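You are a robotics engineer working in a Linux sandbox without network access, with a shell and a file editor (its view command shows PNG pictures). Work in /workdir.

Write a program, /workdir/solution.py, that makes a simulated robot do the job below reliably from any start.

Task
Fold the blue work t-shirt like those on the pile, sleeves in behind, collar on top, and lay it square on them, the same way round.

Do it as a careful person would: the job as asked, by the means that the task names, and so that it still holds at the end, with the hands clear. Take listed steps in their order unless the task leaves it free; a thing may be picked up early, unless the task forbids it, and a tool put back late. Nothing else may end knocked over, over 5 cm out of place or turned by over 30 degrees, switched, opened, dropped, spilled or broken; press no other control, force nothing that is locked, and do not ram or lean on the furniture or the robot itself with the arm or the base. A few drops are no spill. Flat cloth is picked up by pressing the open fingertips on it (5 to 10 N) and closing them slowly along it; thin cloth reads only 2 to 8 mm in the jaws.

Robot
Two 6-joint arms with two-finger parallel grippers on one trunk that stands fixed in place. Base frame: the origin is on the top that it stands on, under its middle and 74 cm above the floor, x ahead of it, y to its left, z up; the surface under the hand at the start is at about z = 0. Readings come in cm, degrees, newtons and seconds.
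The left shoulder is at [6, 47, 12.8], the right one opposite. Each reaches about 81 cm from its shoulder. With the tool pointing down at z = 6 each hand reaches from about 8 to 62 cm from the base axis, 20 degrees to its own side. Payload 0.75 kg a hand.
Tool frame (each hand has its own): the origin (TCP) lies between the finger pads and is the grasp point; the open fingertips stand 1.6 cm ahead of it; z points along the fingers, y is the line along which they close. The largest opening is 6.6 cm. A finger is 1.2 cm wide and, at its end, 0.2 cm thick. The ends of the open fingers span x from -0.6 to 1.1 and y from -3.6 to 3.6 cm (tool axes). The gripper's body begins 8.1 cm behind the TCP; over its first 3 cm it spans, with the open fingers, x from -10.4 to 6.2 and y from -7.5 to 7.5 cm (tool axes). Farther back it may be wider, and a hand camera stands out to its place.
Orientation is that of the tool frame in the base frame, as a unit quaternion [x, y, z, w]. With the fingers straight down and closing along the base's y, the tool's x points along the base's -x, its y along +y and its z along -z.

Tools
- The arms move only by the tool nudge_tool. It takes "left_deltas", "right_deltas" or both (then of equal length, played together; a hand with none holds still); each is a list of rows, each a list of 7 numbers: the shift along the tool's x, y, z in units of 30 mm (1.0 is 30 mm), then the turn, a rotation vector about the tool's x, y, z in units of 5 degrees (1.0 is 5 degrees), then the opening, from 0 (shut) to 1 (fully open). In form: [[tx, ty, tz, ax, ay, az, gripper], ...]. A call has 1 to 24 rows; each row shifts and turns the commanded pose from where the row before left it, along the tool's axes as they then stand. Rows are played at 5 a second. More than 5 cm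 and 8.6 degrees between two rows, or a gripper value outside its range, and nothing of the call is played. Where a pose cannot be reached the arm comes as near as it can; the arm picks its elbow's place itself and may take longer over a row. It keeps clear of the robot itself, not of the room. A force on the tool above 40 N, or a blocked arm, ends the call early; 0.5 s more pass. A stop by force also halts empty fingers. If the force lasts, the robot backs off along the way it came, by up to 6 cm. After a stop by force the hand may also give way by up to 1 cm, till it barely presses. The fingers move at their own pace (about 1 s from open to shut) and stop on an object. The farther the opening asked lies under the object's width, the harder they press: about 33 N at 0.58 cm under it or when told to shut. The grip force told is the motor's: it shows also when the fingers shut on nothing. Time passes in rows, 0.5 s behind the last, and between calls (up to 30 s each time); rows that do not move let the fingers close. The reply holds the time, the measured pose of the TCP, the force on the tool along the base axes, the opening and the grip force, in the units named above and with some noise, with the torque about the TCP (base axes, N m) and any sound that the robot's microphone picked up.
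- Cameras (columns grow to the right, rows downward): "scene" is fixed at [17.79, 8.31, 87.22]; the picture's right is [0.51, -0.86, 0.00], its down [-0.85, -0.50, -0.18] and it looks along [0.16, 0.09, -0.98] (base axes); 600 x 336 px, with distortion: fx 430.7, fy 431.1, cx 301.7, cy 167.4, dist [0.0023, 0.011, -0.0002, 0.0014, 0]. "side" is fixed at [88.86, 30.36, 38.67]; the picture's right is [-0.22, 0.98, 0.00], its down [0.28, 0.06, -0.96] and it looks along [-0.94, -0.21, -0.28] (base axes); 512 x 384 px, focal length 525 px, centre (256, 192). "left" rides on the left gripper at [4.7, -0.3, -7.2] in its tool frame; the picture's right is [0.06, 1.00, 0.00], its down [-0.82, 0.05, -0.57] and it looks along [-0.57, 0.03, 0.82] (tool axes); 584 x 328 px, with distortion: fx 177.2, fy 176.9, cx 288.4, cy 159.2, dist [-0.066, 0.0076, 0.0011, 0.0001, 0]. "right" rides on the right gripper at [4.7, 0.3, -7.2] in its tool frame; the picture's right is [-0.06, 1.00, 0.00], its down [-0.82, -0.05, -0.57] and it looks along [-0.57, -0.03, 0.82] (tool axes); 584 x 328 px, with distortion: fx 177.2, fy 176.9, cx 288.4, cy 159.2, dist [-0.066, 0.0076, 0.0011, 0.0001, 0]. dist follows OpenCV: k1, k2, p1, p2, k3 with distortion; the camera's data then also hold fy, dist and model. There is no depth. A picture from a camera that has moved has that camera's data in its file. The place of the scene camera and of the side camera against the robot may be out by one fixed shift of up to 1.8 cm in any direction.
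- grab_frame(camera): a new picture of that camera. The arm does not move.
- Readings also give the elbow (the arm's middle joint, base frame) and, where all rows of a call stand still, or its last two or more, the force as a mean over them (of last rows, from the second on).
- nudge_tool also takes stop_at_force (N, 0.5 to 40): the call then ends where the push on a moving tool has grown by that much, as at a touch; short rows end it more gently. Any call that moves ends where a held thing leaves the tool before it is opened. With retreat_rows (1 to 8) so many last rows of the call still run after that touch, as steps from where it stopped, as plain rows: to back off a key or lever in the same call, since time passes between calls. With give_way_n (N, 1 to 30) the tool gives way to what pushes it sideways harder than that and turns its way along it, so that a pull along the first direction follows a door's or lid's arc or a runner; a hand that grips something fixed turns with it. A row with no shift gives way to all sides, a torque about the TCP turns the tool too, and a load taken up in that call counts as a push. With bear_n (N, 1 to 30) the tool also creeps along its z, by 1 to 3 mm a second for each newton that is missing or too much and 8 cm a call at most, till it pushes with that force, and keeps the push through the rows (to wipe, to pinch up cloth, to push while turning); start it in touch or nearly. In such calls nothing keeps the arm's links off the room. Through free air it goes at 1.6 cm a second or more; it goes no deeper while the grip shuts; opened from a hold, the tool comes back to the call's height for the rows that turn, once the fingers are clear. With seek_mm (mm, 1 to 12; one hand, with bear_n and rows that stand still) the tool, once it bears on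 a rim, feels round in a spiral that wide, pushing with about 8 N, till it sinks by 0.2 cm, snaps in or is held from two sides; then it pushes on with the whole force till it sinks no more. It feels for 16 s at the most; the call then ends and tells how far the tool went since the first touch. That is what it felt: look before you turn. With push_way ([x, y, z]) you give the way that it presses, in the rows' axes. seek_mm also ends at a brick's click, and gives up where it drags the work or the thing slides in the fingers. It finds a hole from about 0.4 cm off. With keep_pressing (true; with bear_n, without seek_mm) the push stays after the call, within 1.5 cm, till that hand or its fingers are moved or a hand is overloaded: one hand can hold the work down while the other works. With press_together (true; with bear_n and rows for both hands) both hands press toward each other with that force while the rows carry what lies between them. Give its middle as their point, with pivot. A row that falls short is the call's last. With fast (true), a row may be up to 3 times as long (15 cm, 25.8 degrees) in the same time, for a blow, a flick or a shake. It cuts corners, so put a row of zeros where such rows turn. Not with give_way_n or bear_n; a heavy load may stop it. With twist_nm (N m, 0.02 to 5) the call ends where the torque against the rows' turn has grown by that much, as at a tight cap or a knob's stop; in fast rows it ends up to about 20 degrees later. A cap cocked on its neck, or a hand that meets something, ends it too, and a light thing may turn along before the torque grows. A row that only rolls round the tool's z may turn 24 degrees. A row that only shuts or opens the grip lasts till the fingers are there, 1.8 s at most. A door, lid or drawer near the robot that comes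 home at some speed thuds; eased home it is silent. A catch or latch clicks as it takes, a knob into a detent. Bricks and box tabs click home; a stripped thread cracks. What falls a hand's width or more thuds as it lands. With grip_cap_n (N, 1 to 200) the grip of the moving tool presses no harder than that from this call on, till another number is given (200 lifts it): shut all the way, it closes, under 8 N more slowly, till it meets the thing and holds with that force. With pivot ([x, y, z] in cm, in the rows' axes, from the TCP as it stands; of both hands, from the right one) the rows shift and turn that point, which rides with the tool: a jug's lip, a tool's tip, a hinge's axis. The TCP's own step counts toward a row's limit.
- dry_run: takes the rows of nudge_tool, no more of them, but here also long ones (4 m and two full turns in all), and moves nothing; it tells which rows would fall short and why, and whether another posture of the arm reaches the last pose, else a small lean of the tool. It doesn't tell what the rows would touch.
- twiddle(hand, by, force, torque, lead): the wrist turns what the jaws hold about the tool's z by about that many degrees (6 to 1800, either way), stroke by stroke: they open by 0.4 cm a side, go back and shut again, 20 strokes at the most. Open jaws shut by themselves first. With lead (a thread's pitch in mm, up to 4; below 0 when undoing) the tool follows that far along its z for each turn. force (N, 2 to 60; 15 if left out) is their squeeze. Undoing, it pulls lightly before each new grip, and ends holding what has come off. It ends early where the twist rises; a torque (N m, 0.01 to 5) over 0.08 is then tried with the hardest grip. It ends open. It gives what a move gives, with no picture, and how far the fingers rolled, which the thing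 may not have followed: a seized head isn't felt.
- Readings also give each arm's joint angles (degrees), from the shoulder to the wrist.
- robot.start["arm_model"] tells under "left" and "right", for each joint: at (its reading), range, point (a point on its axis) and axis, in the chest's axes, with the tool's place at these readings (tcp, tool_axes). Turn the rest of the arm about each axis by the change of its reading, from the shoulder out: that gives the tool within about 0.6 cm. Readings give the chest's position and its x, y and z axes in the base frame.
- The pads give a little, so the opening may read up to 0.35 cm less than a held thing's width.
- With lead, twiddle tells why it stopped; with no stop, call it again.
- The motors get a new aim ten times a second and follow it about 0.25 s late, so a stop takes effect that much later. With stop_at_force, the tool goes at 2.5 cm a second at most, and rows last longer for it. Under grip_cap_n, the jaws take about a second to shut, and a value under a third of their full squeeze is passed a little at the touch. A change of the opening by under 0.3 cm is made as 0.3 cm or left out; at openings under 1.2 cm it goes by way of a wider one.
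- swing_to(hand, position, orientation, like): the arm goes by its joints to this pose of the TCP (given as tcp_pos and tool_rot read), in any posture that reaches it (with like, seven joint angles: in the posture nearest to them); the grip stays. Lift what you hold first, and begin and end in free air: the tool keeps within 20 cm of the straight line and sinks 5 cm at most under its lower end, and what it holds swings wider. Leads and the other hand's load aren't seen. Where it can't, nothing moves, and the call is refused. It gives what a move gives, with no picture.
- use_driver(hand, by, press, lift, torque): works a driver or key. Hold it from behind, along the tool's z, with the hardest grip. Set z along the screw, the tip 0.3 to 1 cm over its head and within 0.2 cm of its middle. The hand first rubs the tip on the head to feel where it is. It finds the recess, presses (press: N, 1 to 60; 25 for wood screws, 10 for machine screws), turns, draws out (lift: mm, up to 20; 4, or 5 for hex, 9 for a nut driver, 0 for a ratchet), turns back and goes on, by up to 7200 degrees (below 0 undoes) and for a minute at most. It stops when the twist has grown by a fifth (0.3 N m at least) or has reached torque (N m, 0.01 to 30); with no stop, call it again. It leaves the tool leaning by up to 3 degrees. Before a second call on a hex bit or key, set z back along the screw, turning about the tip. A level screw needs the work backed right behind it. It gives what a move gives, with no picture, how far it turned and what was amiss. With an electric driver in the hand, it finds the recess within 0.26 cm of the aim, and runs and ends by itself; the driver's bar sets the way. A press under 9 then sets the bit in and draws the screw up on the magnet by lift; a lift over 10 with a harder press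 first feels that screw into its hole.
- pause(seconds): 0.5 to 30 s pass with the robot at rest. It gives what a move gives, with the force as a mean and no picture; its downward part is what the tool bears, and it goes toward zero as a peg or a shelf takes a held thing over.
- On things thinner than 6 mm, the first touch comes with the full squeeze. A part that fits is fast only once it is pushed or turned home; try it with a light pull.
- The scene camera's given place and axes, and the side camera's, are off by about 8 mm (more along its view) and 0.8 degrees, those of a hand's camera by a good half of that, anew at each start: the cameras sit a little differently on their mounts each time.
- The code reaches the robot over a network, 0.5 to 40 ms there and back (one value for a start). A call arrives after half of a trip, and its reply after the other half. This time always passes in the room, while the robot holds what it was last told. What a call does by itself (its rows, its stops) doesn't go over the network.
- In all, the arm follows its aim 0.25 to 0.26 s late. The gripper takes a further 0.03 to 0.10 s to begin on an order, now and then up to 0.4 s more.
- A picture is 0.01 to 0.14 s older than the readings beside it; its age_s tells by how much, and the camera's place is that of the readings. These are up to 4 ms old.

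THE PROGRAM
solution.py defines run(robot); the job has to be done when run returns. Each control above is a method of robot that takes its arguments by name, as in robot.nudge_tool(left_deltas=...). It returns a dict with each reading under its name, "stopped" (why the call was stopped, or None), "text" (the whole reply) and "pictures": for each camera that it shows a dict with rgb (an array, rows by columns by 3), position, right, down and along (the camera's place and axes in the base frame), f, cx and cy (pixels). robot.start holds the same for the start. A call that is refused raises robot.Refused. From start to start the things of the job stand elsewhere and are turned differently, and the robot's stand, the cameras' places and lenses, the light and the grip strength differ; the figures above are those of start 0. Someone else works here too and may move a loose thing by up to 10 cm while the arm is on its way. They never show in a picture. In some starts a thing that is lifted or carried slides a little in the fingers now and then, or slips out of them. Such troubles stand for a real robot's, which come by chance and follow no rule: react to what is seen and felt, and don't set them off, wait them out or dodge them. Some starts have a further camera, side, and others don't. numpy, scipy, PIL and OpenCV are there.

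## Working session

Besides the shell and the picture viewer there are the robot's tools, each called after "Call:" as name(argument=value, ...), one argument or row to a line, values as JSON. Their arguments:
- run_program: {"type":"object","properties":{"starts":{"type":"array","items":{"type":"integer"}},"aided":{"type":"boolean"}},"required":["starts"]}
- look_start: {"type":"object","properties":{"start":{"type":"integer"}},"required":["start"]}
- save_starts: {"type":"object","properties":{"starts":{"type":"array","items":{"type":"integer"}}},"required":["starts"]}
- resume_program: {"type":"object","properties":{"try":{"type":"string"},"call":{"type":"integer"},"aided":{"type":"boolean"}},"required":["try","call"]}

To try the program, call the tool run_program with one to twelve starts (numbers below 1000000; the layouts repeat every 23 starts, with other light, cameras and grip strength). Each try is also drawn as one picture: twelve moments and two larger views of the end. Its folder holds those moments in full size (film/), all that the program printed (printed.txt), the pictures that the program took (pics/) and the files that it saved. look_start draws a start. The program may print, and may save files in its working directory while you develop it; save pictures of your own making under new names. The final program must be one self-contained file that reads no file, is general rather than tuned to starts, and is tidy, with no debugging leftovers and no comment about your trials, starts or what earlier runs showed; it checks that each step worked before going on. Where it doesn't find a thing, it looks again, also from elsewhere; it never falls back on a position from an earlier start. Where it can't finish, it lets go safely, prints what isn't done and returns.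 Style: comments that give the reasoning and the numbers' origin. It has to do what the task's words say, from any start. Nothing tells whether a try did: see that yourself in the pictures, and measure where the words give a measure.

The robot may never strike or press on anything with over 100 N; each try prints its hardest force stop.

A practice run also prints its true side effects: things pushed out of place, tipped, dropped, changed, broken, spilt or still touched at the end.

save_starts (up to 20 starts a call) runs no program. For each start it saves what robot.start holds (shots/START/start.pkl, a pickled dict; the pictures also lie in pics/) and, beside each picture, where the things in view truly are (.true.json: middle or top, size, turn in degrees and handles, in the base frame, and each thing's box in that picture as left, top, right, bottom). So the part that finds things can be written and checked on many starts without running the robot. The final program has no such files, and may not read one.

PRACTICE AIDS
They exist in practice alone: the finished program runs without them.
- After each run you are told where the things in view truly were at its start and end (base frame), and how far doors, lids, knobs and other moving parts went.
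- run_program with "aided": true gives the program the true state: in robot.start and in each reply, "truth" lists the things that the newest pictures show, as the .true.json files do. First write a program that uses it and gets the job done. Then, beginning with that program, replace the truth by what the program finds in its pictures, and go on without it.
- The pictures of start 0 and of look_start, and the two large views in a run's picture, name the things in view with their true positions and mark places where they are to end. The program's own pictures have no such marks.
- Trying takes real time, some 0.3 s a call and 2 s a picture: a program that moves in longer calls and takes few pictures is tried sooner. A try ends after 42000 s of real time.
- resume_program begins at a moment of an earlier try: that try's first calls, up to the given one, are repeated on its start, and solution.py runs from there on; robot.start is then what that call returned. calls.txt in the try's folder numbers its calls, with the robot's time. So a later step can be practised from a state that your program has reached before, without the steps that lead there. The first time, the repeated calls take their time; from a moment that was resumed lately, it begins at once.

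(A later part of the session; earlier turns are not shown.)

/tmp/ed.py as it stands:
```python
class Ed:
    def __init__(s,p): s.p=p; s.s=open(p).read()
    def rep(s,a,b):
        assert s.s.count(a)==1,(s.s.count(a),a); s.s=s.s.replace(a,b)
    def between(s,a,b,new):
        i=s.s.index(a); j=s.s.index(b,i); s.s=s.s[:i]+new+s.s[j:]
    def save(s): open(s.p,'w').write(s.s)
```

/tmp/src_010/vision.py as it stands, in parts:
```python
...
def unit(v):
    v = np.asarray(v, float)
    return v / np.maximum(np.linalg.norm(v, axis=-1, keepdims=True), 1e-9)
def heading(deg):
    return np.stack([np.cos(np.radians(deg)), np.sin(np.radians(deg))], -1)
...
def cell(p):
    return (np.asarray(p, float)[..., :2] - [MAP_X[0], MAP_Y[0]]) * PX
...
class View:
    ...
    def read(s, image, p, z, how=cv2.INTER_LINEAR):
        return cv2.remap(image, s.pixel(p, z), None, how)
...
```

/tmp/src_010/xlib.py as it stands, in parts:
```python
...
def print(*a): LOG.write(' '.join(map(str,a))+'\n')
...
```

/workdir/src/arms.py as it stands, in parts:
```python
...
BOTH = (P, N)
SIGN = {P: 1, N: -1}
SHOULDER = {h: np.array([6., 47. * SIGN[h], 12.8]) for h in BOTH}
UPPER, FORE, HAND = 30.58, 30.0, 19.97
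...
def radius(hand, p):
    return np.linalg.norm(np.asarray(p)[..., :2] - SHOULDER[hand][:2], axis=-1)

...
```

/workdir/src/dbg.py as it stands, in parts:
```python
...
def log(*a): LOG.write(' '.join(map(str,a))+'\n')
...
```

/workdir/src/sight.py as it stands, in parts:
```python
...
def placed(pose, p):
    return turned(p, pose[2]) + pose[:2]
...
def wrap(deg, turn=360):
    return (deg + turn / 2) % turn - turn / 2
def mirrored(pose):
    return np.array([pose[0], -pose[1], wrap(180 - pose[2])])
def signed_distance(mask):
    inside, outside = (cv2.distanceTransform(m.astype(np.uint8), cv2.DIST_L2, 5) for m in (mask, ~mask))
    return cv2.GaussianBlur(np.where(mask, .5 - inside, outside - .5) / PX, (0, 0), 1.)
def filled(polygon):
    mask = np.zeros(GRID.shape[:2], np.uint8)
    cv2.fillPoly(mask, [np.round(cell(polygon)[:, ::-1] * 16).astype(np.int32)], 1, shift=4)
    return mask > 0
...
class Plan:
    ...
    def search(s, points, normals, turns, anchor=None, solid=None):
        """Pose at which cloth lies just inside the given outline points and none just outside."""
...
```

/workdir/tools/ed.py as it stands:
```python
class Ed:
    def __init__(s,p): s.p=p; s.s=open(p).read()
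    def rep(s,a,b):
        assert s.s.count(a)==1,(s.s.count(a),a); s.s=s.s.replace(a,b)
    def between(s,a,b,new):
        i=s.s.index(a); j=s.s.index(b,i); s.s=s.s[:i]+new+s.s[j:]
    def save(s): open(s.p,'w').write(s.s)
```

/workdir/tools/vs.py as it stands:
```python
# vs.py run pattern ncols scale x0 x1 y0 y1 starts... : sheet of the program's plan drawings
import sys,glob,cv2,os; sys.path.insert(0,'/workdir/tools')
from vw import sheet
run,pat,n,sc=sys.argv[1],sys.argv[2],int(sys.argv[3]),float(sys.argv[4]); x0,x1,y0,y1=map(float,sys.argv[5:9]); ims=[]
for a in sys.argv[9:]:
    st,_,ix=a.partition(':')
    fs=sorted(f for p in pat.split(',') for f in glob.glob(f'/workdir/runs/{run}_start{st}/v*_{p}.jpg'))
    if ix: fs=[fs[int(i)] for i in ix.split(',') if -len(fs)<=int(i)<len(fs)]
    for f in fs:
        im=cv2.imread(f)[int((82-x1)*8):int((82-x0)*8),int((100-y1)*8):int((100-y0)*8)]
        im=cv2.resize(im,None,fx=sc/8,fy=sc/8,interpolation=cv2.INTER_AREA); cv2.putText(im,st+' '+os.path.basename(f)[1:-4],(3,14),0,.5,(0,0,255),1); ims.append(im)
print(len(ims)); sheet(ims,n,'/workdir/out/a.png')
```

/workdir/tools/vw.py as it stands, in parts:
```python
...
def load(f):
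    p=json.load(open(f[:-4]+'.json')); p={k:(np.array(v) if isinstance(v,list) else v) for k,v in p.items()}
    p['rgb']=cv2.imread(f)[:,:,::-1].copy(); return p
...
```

View /workdir/out/a.png

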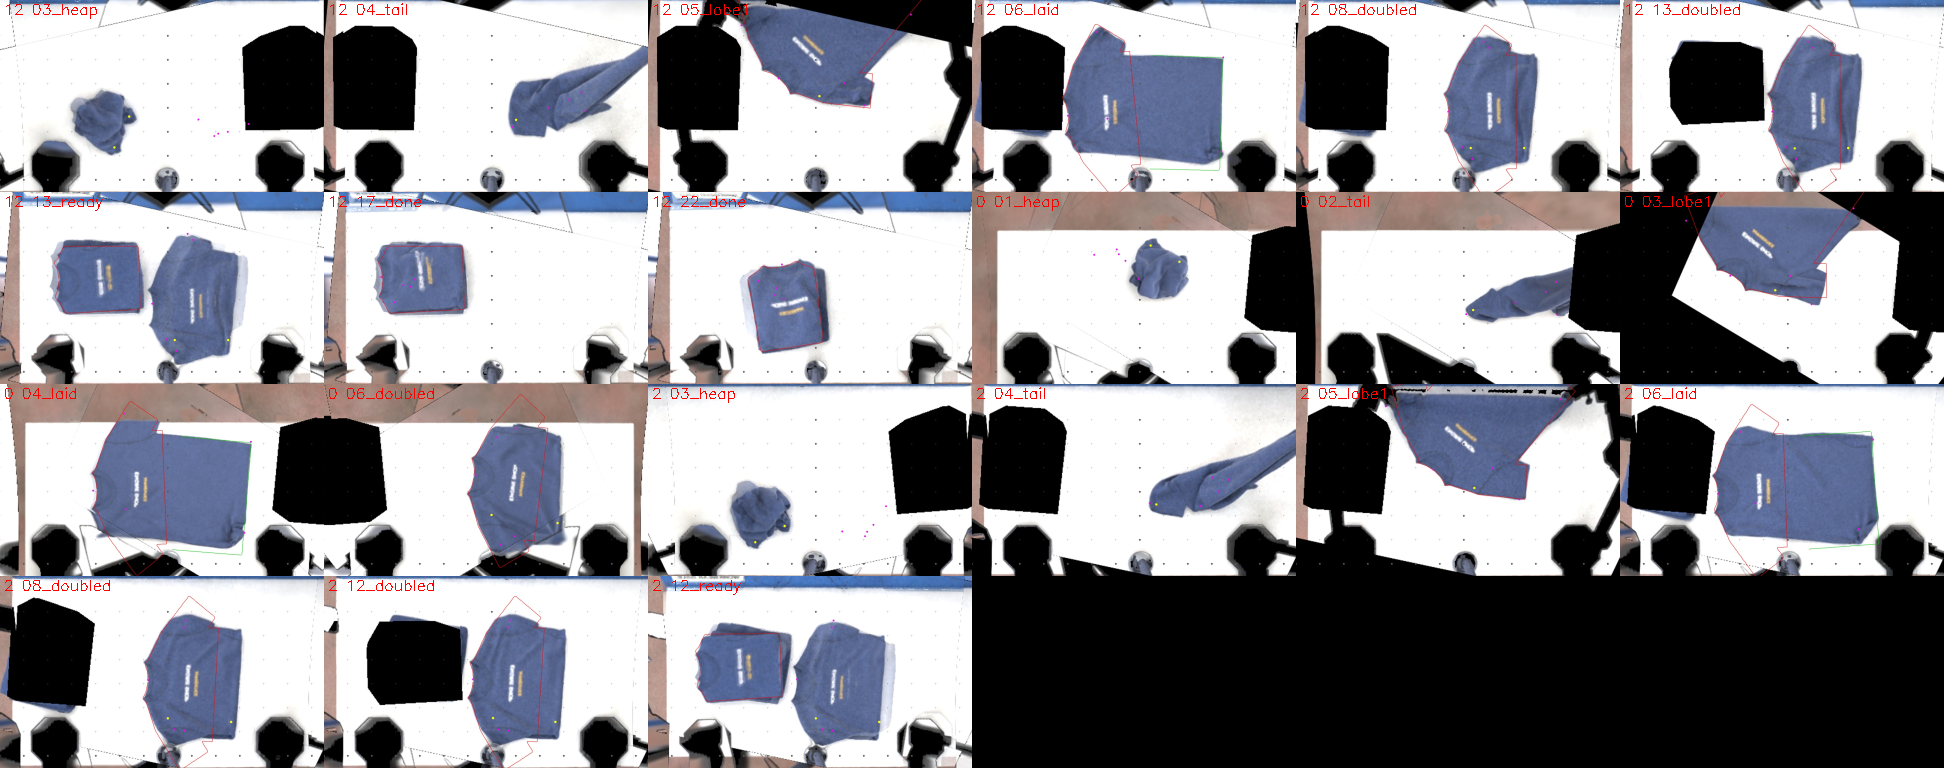

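View /workdir/runs/020_start12/film.png

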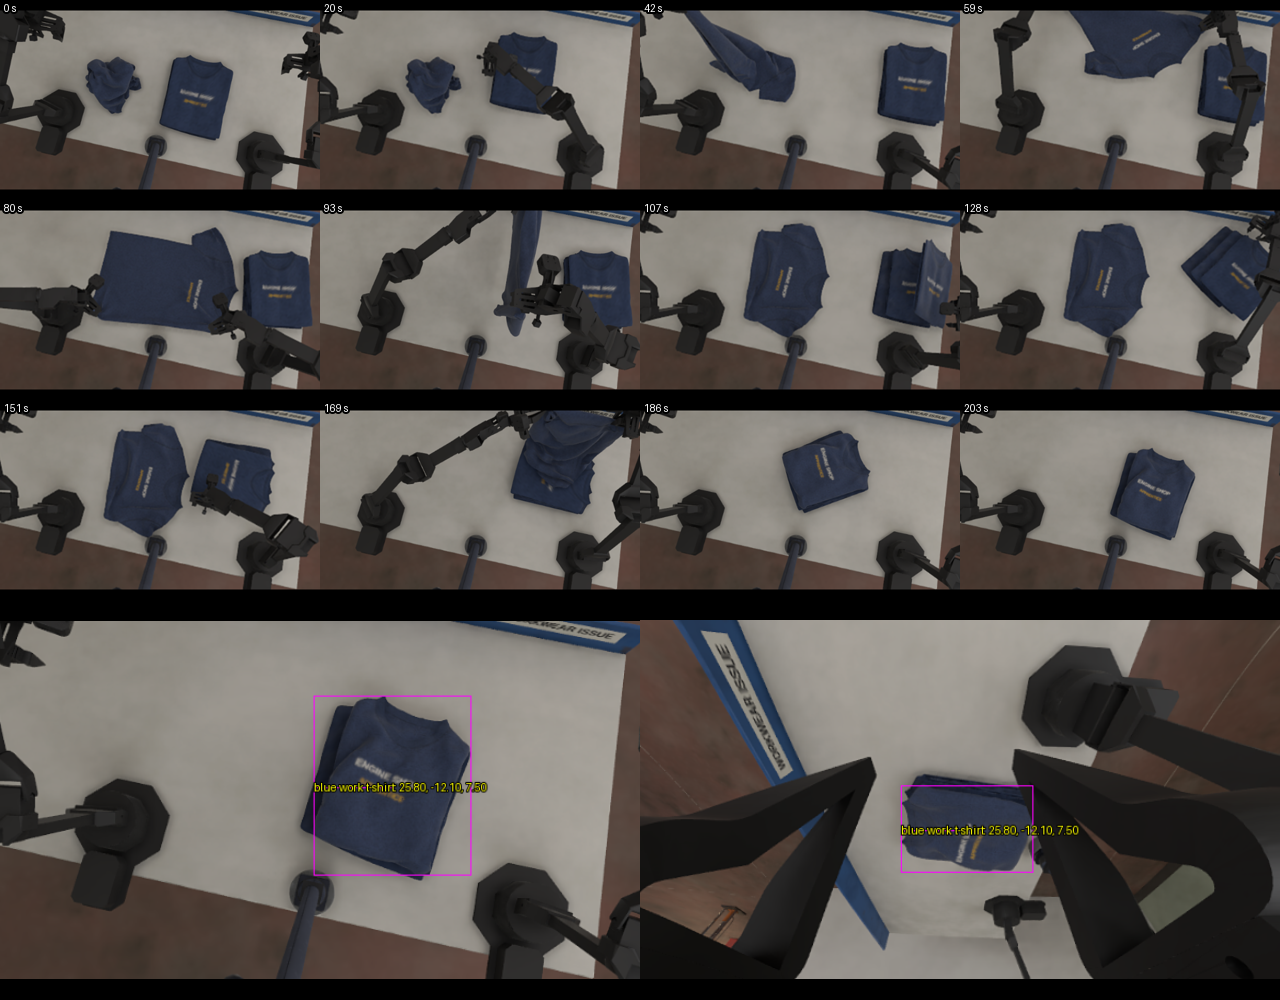

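```bash
cd /workdir; python tools/vs.py 020 tail,lobe1 6 2.4 -5 75 -65 70 1:0,1,2,3,4,5 5:0,1,2,3,8,9 7:0,1,2,3,4,5 9:0,1,2,3,4,5 10:0,1,2,3,4,5 8:0,1 14:0,1,2,3 | tail -1
```

```text
36
```

View /workdir/out/a.png

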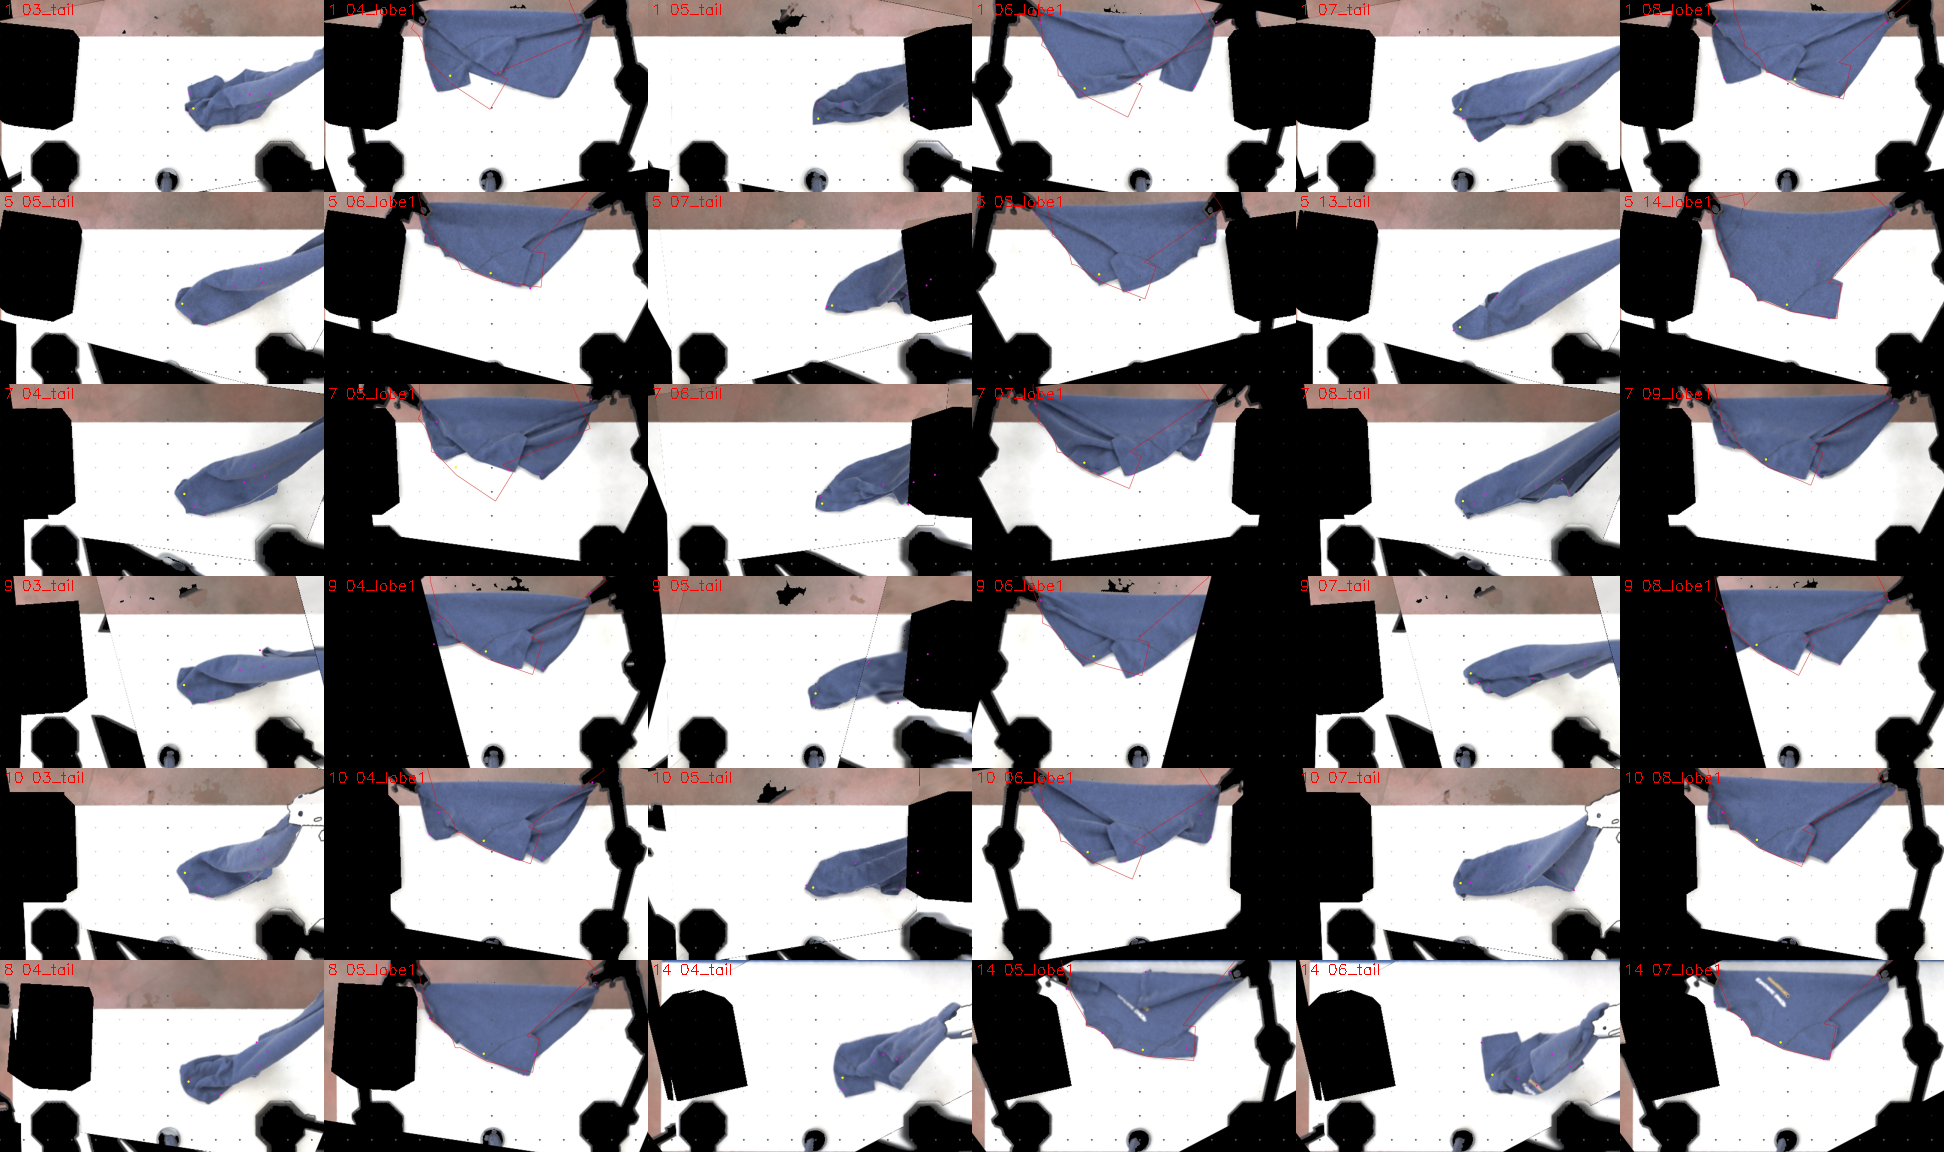

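```bash
cd /workdir; mkdir -p bak; cp -r src bak/src_020; cat > src/shove.py <<'EOF'
from arms import *
from scipy.spatial import cKDTree

GYRATION = 178.
FACES = np.array([14.2, 18.4, 14.2, 18.4])
SHOVES = np.array([[(face, offset, skew, length) for length in range(0, 43, 2)]
                   for face, most in enumerate((11, 9, 11, 5)) for offset in (-11, -9, -5, -2, 0, 2, 5, 9, 11) if abs(offset) <= most
                   for skew in (-18, -9, 0, 9, 18)], float)
RIM = np.array([(14.5 * a, 19 * b) for a in np.linspace(-1, 1, 6) for b in np.linspace(-1, 1, 7) if max(abs(a), abs(b)) == 1])

def shoved(pose, shove, share=1.):
    """The pile's pose after this share of a shove, the point that is touched, and the inward direction there."""
    face, offset, skew, length = np.moveaxis(shove, -1, 0)
    depth = FACES[face.astype(int)]
    turn = np.degrees(-(depth * np.sin(np.radians(skew)) + offset * np.cos(np.radians(skew))) / GYRATION * length * share)
    inward = pose[2] + 90 * face
    middle = pose[:2] + (length * share * np.sinc(turn / 360))[..., None] * heading(inward + skew + turn / 2)
    touch = middle - depth[..., None] * heading(inward + turn) + offset[..., None] * heading(inward + turn + 90)
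    return np.concatenate([middle, (pose[2] + turn)[..., None]], -1), touch, inward + turn

def misfit(pose, goal, slack):
    return np.abs(wrap(pose - goal) / slack).max()

class Route:
    """What it costs, in shoves, to take the pile from anywhere to one goal."""
    def __init__(s, goal, slack, table, from_cloth, lean):
        s.goal, s.slack, s.lean, s.edges = goal, slack, lean, np.nan_to_num(table, nan=99)
        mast, plates = np.linalg.norm(GRID, axis=-1), np.min([radius(h, GRID) for h in BOTH], 0)
        s.pile_room = np.min([from_cloth - 1, mast - 7.5, plates - 12.5], 0).astype(np.float32)
        s.hand_room = np.min([from_cloth - 4.5, mast - 11, plates - 19], 0).astype(np.float32)
        s.limit = np.minimum(s.edges - [11, 9, 13, 13], [52, 99, 99, 99])
        last = s.moves(goal, -1)[0]
        last[:, 3] *= 1.3
        before = np.concatenate([s.moves(node[:3], -1)[0] + [0, 0, 0, node[3]] for node in s.thinned(last, [3, 3, 12])] + [last])
        s.tree = cKDTree(s.scaled(np.r_[[[*goal, 0]], last, s.thinned(before, [1.2, 1.2, 5])]))

    @staticmethod
    def thinned(nodes, cell_size):
        nodes = nodes[np.argsort(nodes[:, 3])]
        return nodes[np.unique(np.round(nodes[:, :3] / cell_size) @ [1e6, 1e3, 1], return_index=True)[1]]

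    def scaled(s, nodes):
        return np.c_[wrap(nodes[:, :3] - s.goal) / s.slack, nodes[:, 3]]

    def moves(s, pose, sense, lenient=0.):
        """The shoves that start (sense 1) or end (-1) at this pose: their other ends and costs, the shoves, and the hands that can do them."""
        def room(image, p):
            q = cell(p).astype(np.float32)[..., ::-1]
            return cv2.remap(image, q.reshape(len(q), -1, 2).copy(), None, cv2.INTER_NEAREST).reshape(q.shape[:-1])
        now, touch, inward = shoved(pose, SHOVES, sense)
        into, across = heading(inward), heading(now[..., 2])[..., None, :]
        clear = room(s.pile_room, now[..., None, :2] + RIM[:, :1] * across + RIM[:, 1:] * across[..., ::-1] * [-1, 1]).min(-1)
        hand = touch - 3 * into
        wrist = touch - (1 + HAND * np.sin(np.radians(s.lean))) * into
        free = (clear > min(0, clear[0, 0] - .5) - lenient) & (room(s.hand_room, hand) > -lenient / 2) & (room(s.hand_room, wrist) > -4)
        free &= (now[..., :2] @ SIDES.T < np.maximum(s.limit, SIDES @ pose[:2] + 1) + lenient).all(-1)
        free &= (touch @ SIDES.T + 3.3 * np.abs(into[..., ::-1] @ SIDES.T) < s.edges - .5).all(-1)
        able = []
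        for h in BOTH:
            outward = (unit(wrist - SHOULDER[h][:2]) * into).sum(-1).clip(0, 1)
            able.append(free & (radius(h, wrist) < 57 + 6 * outward + lenient / 2) & ((hand[..., 0] > 12) | (hand[..., 1] * SIGN[h] > 0)))
        able = np.logical_and.accumulate(able, -1)
        ok = able.any(0) & (SHOVES[..., 3] > 0)
        return np.c_[now[ok], 1 + .008 * SHOVES[ok][:, 3] + .008 * np.abs(SHOVES[ok][:, 2])], SHOVES[ok], able[:, ok].T

    def next_shove(s, pose):
        """The best shove from here and the hand for it; None if none helps."""
        def to_go(ends):
            return s.tree.query(s.scaled(ends * [1, 1, 1, 0]), p=1)[0]
        best = np.inf, None
        for lenient in (0, 2):
            ends, shoves, able = s.moves(pose, 1, lenient)
            if len(ends):
                costs = .5 * ends[:, 3] + to_go(ends) + .5 * lenient
                k = costs.argmin()
                if costs[k] < best[0]:
                    touch = shoved(pose, shoves[k], .5)[1]
                    best = costs[k], (shoves[k], min((h for h, ok in zip(BOTH, able[k]) if ok), key=lambda h: radius(h, touch)))
        return best[1]
EOF
cat > tools/tsh.py <<'EOF'
import sys,os,json,time,glob,re; sys.path[:0]=['/workdir/src']; os.makedirs('/tmp/mock_start1',exist_ok=True); os.chdir('/tmp/mock_start1')
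from shove import *
rng=np.random.default_rng(0)
def move(p0,goal,slack,poly,lean,table,reps):
    d=signed_distance(filled(poly)) if poly is not None else np.full(GRID.shape[:2],99.)
    t0=time.time(); R=Route(np.array(goal,float),np.array(slack,float),table,d,lean); tt=time.time()-t0; res=[]; ends=[]
    for rep in range(reps):
        p=p0[rep%len(p0)].copy(); out=[]
        for _ in range(12):
            if misfit(p,R.goal,R.slack)<1: break
            m=R.next_shove(p)
            if m is None: out.append('none'); break
            sh,h=m; k=.55+sh[3]/30
            q=shoved(p,sh)[0]; side=heading(p[2]+90*sh[0]+90)
            p=q+np.r_[rng.normal(0,1.1*k,2)-.05*sh[2]*side,rng.normal(0,3.5*k)]; out.append(h+str(int(sh[0]))+':'+str(int(sh[3])))
        res.append(str(len(out))+('!' if misfit(p,R.goal,R.slack)>=1 else '')); ends.append(p)
        if rep==0: first=' '.join(out)
    return ends,f"{','.join(res)} ({first}) {tt:.1f}s"
TB={}
for f in sorted(glob.glob('/workdir/runs/0*/log.txt')):
    m=re.search(r'# table (\[[^]]*\])',open(f).read())
    if m:
        t=eval(m[1],{'nan':np.nan}); k=int(f.split('start')[-1].split('/')[0])%23
        if k not in TB or not np.isnan(t[2]): TB[k]=t
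for k in range(23): TB.setdefault(k,[59.5,0,69.5,0])
for st in (range(0,23,int(sys.argv[1])) if len(sys.argv)<3 else map(int,sys.argv[2:])):
    T=json.load(open(f'/workdir/shots/{st}/pics/000_scene.true.json'))['things']
    try: pl=[t for t in T if t['name'].startswith('folded')][0]; tee=[t for t in T if t['name'].startswith('blue')][0]
    except IndexError: continue
    B=st in(2,3,12,14,18,19); y=pl['yaw']%180
    home=np.array([*pl['centre'][:2],y-180*B]); cl=np.array(tee['corners'])[:,:2]
    if home[1]<0: home=mirrored(home); cl=cl*[1,-1]
    cl=cv2.convexHull(cl.astype(np.float32))[:,0]
    table=np.array([73,5,64.6,np.nan]) if B else np.array([TB[st][0],np.nan,TB[st][2],np.nan])
    p,a=([home],'') if home[1]>49 else move([home],[39,min(54,np.nan_to_num(table[2],nan=99)-17.7),90*np.sign(home[2])],[4.5,2.5,10],cl,0,table,8)
    doubled=placed(np.array([44,-2,-27.]),np.array([[7,0],[20,-6],[36,-17],[23,-37],[-21,-37],[-36,-17],[-20,-6],[-7,0]]))
    q,b=move(p,[37,25.5,0],[2.5,3.5,10],doubled,0,table,8); q,d=move(q,home,[2.3,2.3,14],None,int(os.environ.get('LEAN',8)),table,8)
    print(f'{st} {np.round(home)} {table[[0,2]]} park {a} | in {b} | home {d}',flush=True)
EOF
time python tools/tsh.py 1
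```

```text
0 [37. 61. 93.] [58.9  nan] park  | in 4,4,3,4,3,4,5,5 (P0:6 P0:6 P2:16 P3:34) 0.8s | home 3,3,3,3,5,3,3,3 (P1:36 P0:14 P2:10) 1.2s
1 [33. 24. 82.] [59.8 69.7] park 3,1,2,1,2,1,1,1 (P0:30 P2:2 P0:4) 0.7s | in 3,2,3,2,5,3,4,5 (P2:26 P3:6 P2:6) 0.6s | home 3,3,2,2,2,3,3,8 (P0:6 P2:12 P0:6) 1.7s
2 [ 30.  15. -74.] [73.  64.6] park 2,2,2,2,2,3,3,3 (P1:10 P2:30) 0.7s | in 4,3,3,4,3,3,3,3 (P0:8 P1:8 P3:20 P3:4) 0.6s | home 2,3,2,2,2,2,2,2 (P3:18 N2:10) 1.5s
3 [ 31.  23. -79.] [73.  64.6] park 2,3,2,2,2,3,2,2 (P1:8 P2:22) 0.7s | in 2,2,12!,4,3,3,3,2 (P0:12 P3:16) 0.6s | home 3,3,2,3,3,2,3,2 (P1:14 P3:14 P0:2) 1.3s
4 [37. 54. 95.] [59.1  nan] park  | in 12!,3,3,3,3,3,3,4 (P0:12 P2:16 P3:28 P0:2 P2:2 P0:2 P2:2 P2:2 P0:2 P0:2 P2:2 P0:2) 0.8s | home 3,2,4,3,5,4,3,3 (P2:10 P0:40 P0:2) 1.2s
5 [31. 20. 78.] [59.5 69.7] park 3,5,2,3,2,2,2,2 (P3:8 P0:34 P0:4) 0.7s | in 12!,3,3,3,3,3,4,4 (P2:28 P3:8 P0:2 P0:2 P2:2 P0:2 P2:2 P0:2 P0:2 P2:2 P0:2 P0:2) 0.6s | home 2,2,2,2,2,2,2,2 (P2:14 P0:10) 1.6s
7 [ 36.  34. 102.] [59.1 79. ] park 1,1,1,1,1,1,1,1 (P0:20) 0.8s | in 3,3,3,3,3,4,7,4 (P0:10 P2:20 P3:20) 0.7s | home 12!,12!,5,12!,6,6,12!,12! (P0:6 P2:10 P0:16 P0:2 P2:2 P0:2 P2:4 P2:14 P2:4 P0:4 P0:12 P2:14) 1.1s
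8 [29. 16. 82.] [54.7 64.9] park 2,2,2,2,3,2,2,2 (P0:8 P0:26) 0.6s | in 5,7,4,6,4,4,3,4 (P2:24 P0:4 P2:2 P1:8 P3:8) 0.4s | home 4,4,2,2,4,3,5,2 (P0:4 P3:4 P2:14 P1:4) 1.1s
9 [30. 21. 73.] [59.2 69.7] park 2,2,2,2,2,2,2,2 (P0:20 P0:12) 0.6s | in 6,5,4,5,4,4,3,3 (P2:24 P3:6 P1:10 P3:8 P2:4 P0:2) 0.6s | home 2,2,3,2,2,3,2,3 (P0:8 P2:16) 1.4s
10 [36. 28. 88.] [59.5 69.7] park 1,1,1,1,1,1,1,1 (P0:24) 0.6s | in 4,3,3,3,3,5,3,4 (P2:26 P0:6 P2:6 P0:4) 0.6s | home 2,3,5,4,2,2,3,3 (P0:12 P2:12) 1.2s
11 [29. 18. 85.] [59.5 69.8] park 3,3,3,4,4,3,4,6 (P3:6 P0:16 P0:22) 0.6s | in 3,4,3,4,2,4,2,4 (P2:28 P0:12 P2:6) 0.6s | home 3,3,3,2,3,3,2,2 (P3:10 P2:14 P0:6) 1.2s
12 [ 27.  14. -88.] [73.  64.6] park 2,2,2,4,2,3,2,2 (P1:6 P2:34) 0.8s | in 2,2,3,3,12!,2,3,2 (P0:14 P3:12) 0.6s | home 2,2,2,2,3,2,3,3 (P3:20 N2:8) 1.4s
13 [ 35.  22. 102.] [59.9 69.9] park 5,2,2,3,2,2,5,2 (P3:10 P0:28 P0:2 P2:12 P0:14) 0.7s | in 4,4,3,3,3,3,3,5 (P2:24 P0:2 P1:8 P3:12) 0.6s | home 3,3,3,3,3,3,3,3 (P0:10 P2:18 N0:8) 1.0s
14 [ 29.  18. -87.] [73.  64.6] park 2,2,2,2,2,3,2,2 (P1:6 P2:28) 0.9s | in 3,2,3,3,4,2,2,3 (P0:14 P3:20 P0:4) 0.6s | home 4,2,2,2,2,2,2,3 (P3:16 P0:4 N2:14 P1:2) 1.3s
15 [31. 17. 99.] [54.2 64.7] park 2,2,2,3,3,2,3,2 (P3:12 P0:24) 0.5s | in 6,4,4,6,4,4,5,4 (P2:16 P0:4 P2:6 P0:2 P1:10 P3:12) 0.4s | home 4,3,2,3,4,5,4,3 (P0:6 P2:16 N0:2 P1:2) 1.3s
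16 [36. 63. 89.] [59.4  nan] park  | in 4,3,3,10,3,5,3,3 (P0:6 P2:12 P3:38 P2:6) 0.7s | home 4,3,7,3,7,3,4,3 (P3:8 P0:26 P0:20 P0:6) 1.2s
17 [32. 24. 98.] [59.5 69.5] park 2,2,2,2,2,2,4,3 (P3:12 P0:26) 0.6s | in 4,3,3,3,3,3,3,4 (P2:26 P0:12 P3:2 P2:8) 0.6s | home 2,3,2,3,2,3,4,3 (P2:18 P0:14) 1.2s
18 [ 25.  22. -86.] [73.  64.6] park 12!,2,2,2,2,4,2,2 (P1:18 P2:24 P3:4 P3:2 P3:2 P3:2 P3:2 P3:2 P3:2 P3:2 P3:2 P3:2) 0.8s | in 12!,4,2,2,3,4,2,4 (P3:2 P3:2 P3:2 P3:2 P3:2 P0:2 P2:2 P3:2 P3:2 P3:2 P2:2 P3:2) 0.6s | home 1!,2,3,2,3,3,3,2 (none) 1.3s
19 [ 28.  18. -88.] [73.  64.6] park 2,4,12!,3,2,4,2,2 (P1:12 P2:24) 0.7s | in 3,4,12!,3,12!,2,3,4 (P0:16 P3:12 P0:2) 0.6s | home 2,3,1!,2,2,4,2,3 (P3:20 N2:14) 1.2s
20 [ 31.  24. 102.] [59.5 69.5] park 2,2,2,3,2,2,2,3 (P3:8 P0:26) 0.7s | in 5,3,3,3,4,4,3,3 (P2:28 P0:6 P2:8 P2:2 P0:2) 0.6s | home 4,5,3,3,3,3,3,3 (P0:6 P2:18 P0:10 P1:6) 1.0s
21 [36. 63. 97.] [59. nan] park  | in 4,4,6,3,4,7,4,4 (P0:12 P2:20 P3:20 P3:12) 0.7s | home 4,4,3,3,3,4,3,6 (P2:6 P0:40 P0:8 P1:2) 1.1s
22 [34. 20. 77.] [59.5 69.5] park 1,1,3,2,2,4,1,1 (P0:32) 0.6s | in 3,3,5,4,2,4,3,3 (P2:24 P0:10 P2:8) 0.6s | home 2,2,4,2,3,2,6,2 (P0:8 P2:14) 1.8s
real	1m35.624s
user	1m33.648s
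sys	0m0.609s
```

```bash
cd /workdir; python - <<'EOF'
import sys; sys.path.insert(0,'tools')
from ed import Ed
e=Ed('src/shove.py')
e.rep("return np.abs(wrap(pose - goal) / slack).max()","return np.abs(wrap(pose - goal) / slack).max(-1)")
e.rep("return np.c_[wrap(nodes[:, :3] - s.goal) / s.slack, nodes[:, 3]]","return np.c_[wrap(nodes[:, :3] - s.goal) / [1, 1, 4], nodes[:, 3]]")
e.rep("cKDTree(s.scaled(np.r_[[[*goal, 0]], last, s.thinned(before, [1.2, 1.2, 5])]))","cKDTree(s.scaled(np.r_[[[*goal, 1]], last, s.thinned(before, [1, 1, 4])]))")
e.rep("""            return s.tree.query(s.scaled(ends * [1, 1, 1, 0]), p=1)[0]""","""            near = misfit(ends[:, :3], s.goal, s.slack)
            return np.minimum(s.tree.query(s.scaled(ends * [1, 1, 1, 0]), p=1)[0], np.where(near < .9, 2.5 * near**2, np.inf))""")
e.rep("costs = .5 * ends[:, 3] + to_go(ends) + .5 * lenient","costs = ends[:, 3] + to_go(ends) + .5 * lenient")
e.save()
EOF
time python tools/tsh.py 1
```

```text
0 [37. 61. 93.] [58.9  nan] park  | in 4,5,9,3,4,6,5,5 (P0:8 P2:4 P2:12 P3:30) 0.9s | home 4,4,3,6,4,5,4,7 (P3:14 N1:8 P0:36 P0:12) 1.2s
1 [33. 24. 82.] [59.8 69.7] park 2,1,4,1,3,2,1,2 (P0:30 P0:2) 0.7s | in 2,4,3,3,3,3,3,4 (P2:24 P0:6) 0.6s | home 2,2,3,3,2,4,3,4 (P0:8 P2:14) 2.0s
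2 [ 30.  15. -74.] [73.  64.6] park 3,2,2,2,2,3,3,3 (P1:10 P2:28 P0:2) 0.8s | in 3,4,5,2,3,4,2,3 (P0:14 P1:8 P3:16) 0.6s | home 2,2,2,2,2,2,2,2 (P3:18 N2:10) 1.7s
3 [ 31.  23. -79.] [73.  64.6] park 3,2,2,2,2,2,2,3 (P1:8 P2:22 P2:4) 0.7s | in 2,3,4,2,5,3,2,4 (P0:14 P3:14) 0.6s | home 3,4,2,2,2,2,2,2 (P3:22 N2:16 P2:2) 1.4s
4 [37. 54. 95.] [59.1  nan] park  | in 8,7,4,4,4,5,9,6 (P0:22 P2:6 P0:6 P2:14 P1:8 P3:20 P1:4 P3:28) 0.7s | home 6,4,4,5,3,3,4,2 (P0:4 P2:10 P0:28 P0:4 P0:6 P2:6) 1.0s
5 [31. 20. 78.] [59.5 69.7] park 2,3,8,4,2,4,2,2 (P3:8 P0:34) 0.6s | in 3,4,3,3,4,4,4,3 (P2:28 P0:8 P2:4) 0.5s | home 2,2,2,2,3,3,3,2 (P0:6 P2:16) 1.4s
7 [ 36.  34. 102.] [59.1 79. ] park 1,2,2,1,1,1,1,2 (P0:20) 0.8s | in 4,4,4,5,3,3,8,4 (P0:10 P2:14 P3:30 P3:4) 0.6s | home 9,5,5,12!,4,8,12!,5 (P0:4 P2:14 P0:6 P2:2 P2:8 P0:10 P2:4 P0:12 P1:2) 0.9s
8 [29. 16. 82.] [54.7 64.9] park 2,2,2,2,2,3,5,2 (P0:8 P0:26) 0.5s | in 5,3,4,4,4,5,4,6 (P2:22 P0:8 P1:6 P3:10 P2:2) 0.3s | home 2,3,3,12!,3,4,2,2 (P0:4 P2:18) 1.0s
9 [30. 21. 73.] [59.2 69.7] park 1,1,3,2,1,1,1,1 (P0:32) 0.6s | in 2,4,3,6,6,12!,4,4 (P2:24 P3:10) 0.5s | home 2,3,2,4,2,12!,2,3 (P2:18 P0:12) 1.3s
10 [36. 28. 88.] [59.5 69.7] park 1,1,1,2,1,2,1,2 (P0:24) 0.6s | in 3,3,3,4,4,3,6,3 (P2:28 P0:10 P2:6) 0.5s | home 3,4,4,3,4,4,3,3 (P1:10 P0:8 P2:14) 1.2s
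11 [29. 18. 85.] [59.5 69.8] park 3,3,3,3,3,3,4,2 (P3:6 P0:16 P0:22) 0.6s | in 5,4,3,3,3,4,4,4 (P2:28 P0:10 P1:8 P3:14 P2:2) 0.6s | home 3,2,3,2,3,6,3,2 (P3:6 P2:12 N0:4) 1.0s
12 [ 27.  14. -88.] [73.  64.6] park 2,2,2,2,2,2,2,5 (P1:6 P2:34) 0.7s | in 4,3,2,3,3,3,3,3 (P0:12 P1:10 P3:20 P2:4) 0.5s | home 3,2,2,2,3,2,4,2 (P3:10 P3:10 N2:12) 1.2s
13 [ 35.  22. 102.] [59.9 69.9] park 2,2,4,3,2,2,3,2 (P3:10 P0:30) 0.5s | in 4,3,3,5,3,4,5,4 (P2:28 P0:12 P1:12 P3:20) 0.5s | home 5,3,2,3,5,4,3,3 (P0:12 P2:20 N0:8 P1:2 P0:4) 0.8s
14 [ 29.  18. -87.] [73.  64.6] park 2,2,3,2,2,3,4,3 (P1:6 P2:30) 0.6s | in 6,2,6,3,3,3,3,3 (P0:8 P2:2 P1:2 P1:6 P3:24 P0:4) 0.5s | home 2,2,3,3,2,2,3,2 (P3:22 N2:12) 1.2s
15 [31. 17. 99.] [54.2 64.7] park 4,3,3,3,4,4,3,3 (P0:2 P3:12 P0:8 P0:14) 0.5s | in 4,6,5,12!,8,12!,12!,4 (P2:20 P0:10 P1:10 P3:18) 0.3s | home 3,2,2,12!,12!,10!,3,3 (P2:10 P0:6 P2:10) 1.1s
16 [36. 63. 89.] [59.4  nan] park  | in 4,4,5,3,5,6,4,4 (P0:6 P2:6 P3:22 P3:18) 0.6s | home 3,3,3,4,3,3,3,4 (P1:18 P1:34 P2:10) 1.1s
17 [32. 24. 98.] [59.5 69.5] park 2,3,2,2,2,2,4,2 (P3:12 P0:24) 0.5s | in 4,3,3,4,5,3,4,4 (P2:26 P0:6 P1:8 P3:10) 0.6s | home 3,3,3,3,3,2,2,3 (P0:6 P2:18 N0:8) 1.2s
18 [ 25.  22. -86.] [73.  64.6] park 2,3,4,3,2,2,3,2 (P1:18 P2:26) 0.7s | in 3,4,5,3,3,4,3,2 (P0:10 P1:10 P3:16) 0.6s | home 3,2,2,2,2,2,2,2 (P3:28 N1:4 N2:30) 1.0s
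19 [ 28.  18. -88.] [73.  64.6] park 2,2,3,2,2,2,3,2 (P1:10 P2:30) 0.6s | in 2,3,3,2,4,3,2,3 (P0:10 P3:14) 0.5s | home 4,2,3,2,2,4,3,3 (P3:24 N1:6 N2:16 P3:6) 1.0s
20 [ 31.  24. 102.] [59.5 69.5] park 2,3,2,2,3,2,2,2 (P3:8 P0:26) 0.5s | in 3,4,5,3,3,4,3,3 (P2:24 P0:8 P2:10) 0.5s | home 3,3,3,3,4,3,3,3 (P0:10 P2:12 P1:6) 0.9s
21 [36. 63. 97.] [59. nan] park  | in 4,6,12!,6,6,4,5,4 (P0:12 P2:24 P3:26 P0:2) 0.6s | home 4,3,12!,3,5,5,6,4 (P0:6 P2:10 P0:24 P0:16) 0.9s
22 [34. 20. 77.] [59.5 69.5] park 2,2,2,2,2,4,2,3 (P0:12 P0:20) 0.5s | in 3,3,3,4,3,4,4,3 (P2:26 P0:10 P2:6) 0.5s | home 2,4,2,2,2,2,2,2 (P0:6 P2:12) 1.8s
real	1m16.017s
user	1m14.946s
sys	0m0.633s
```

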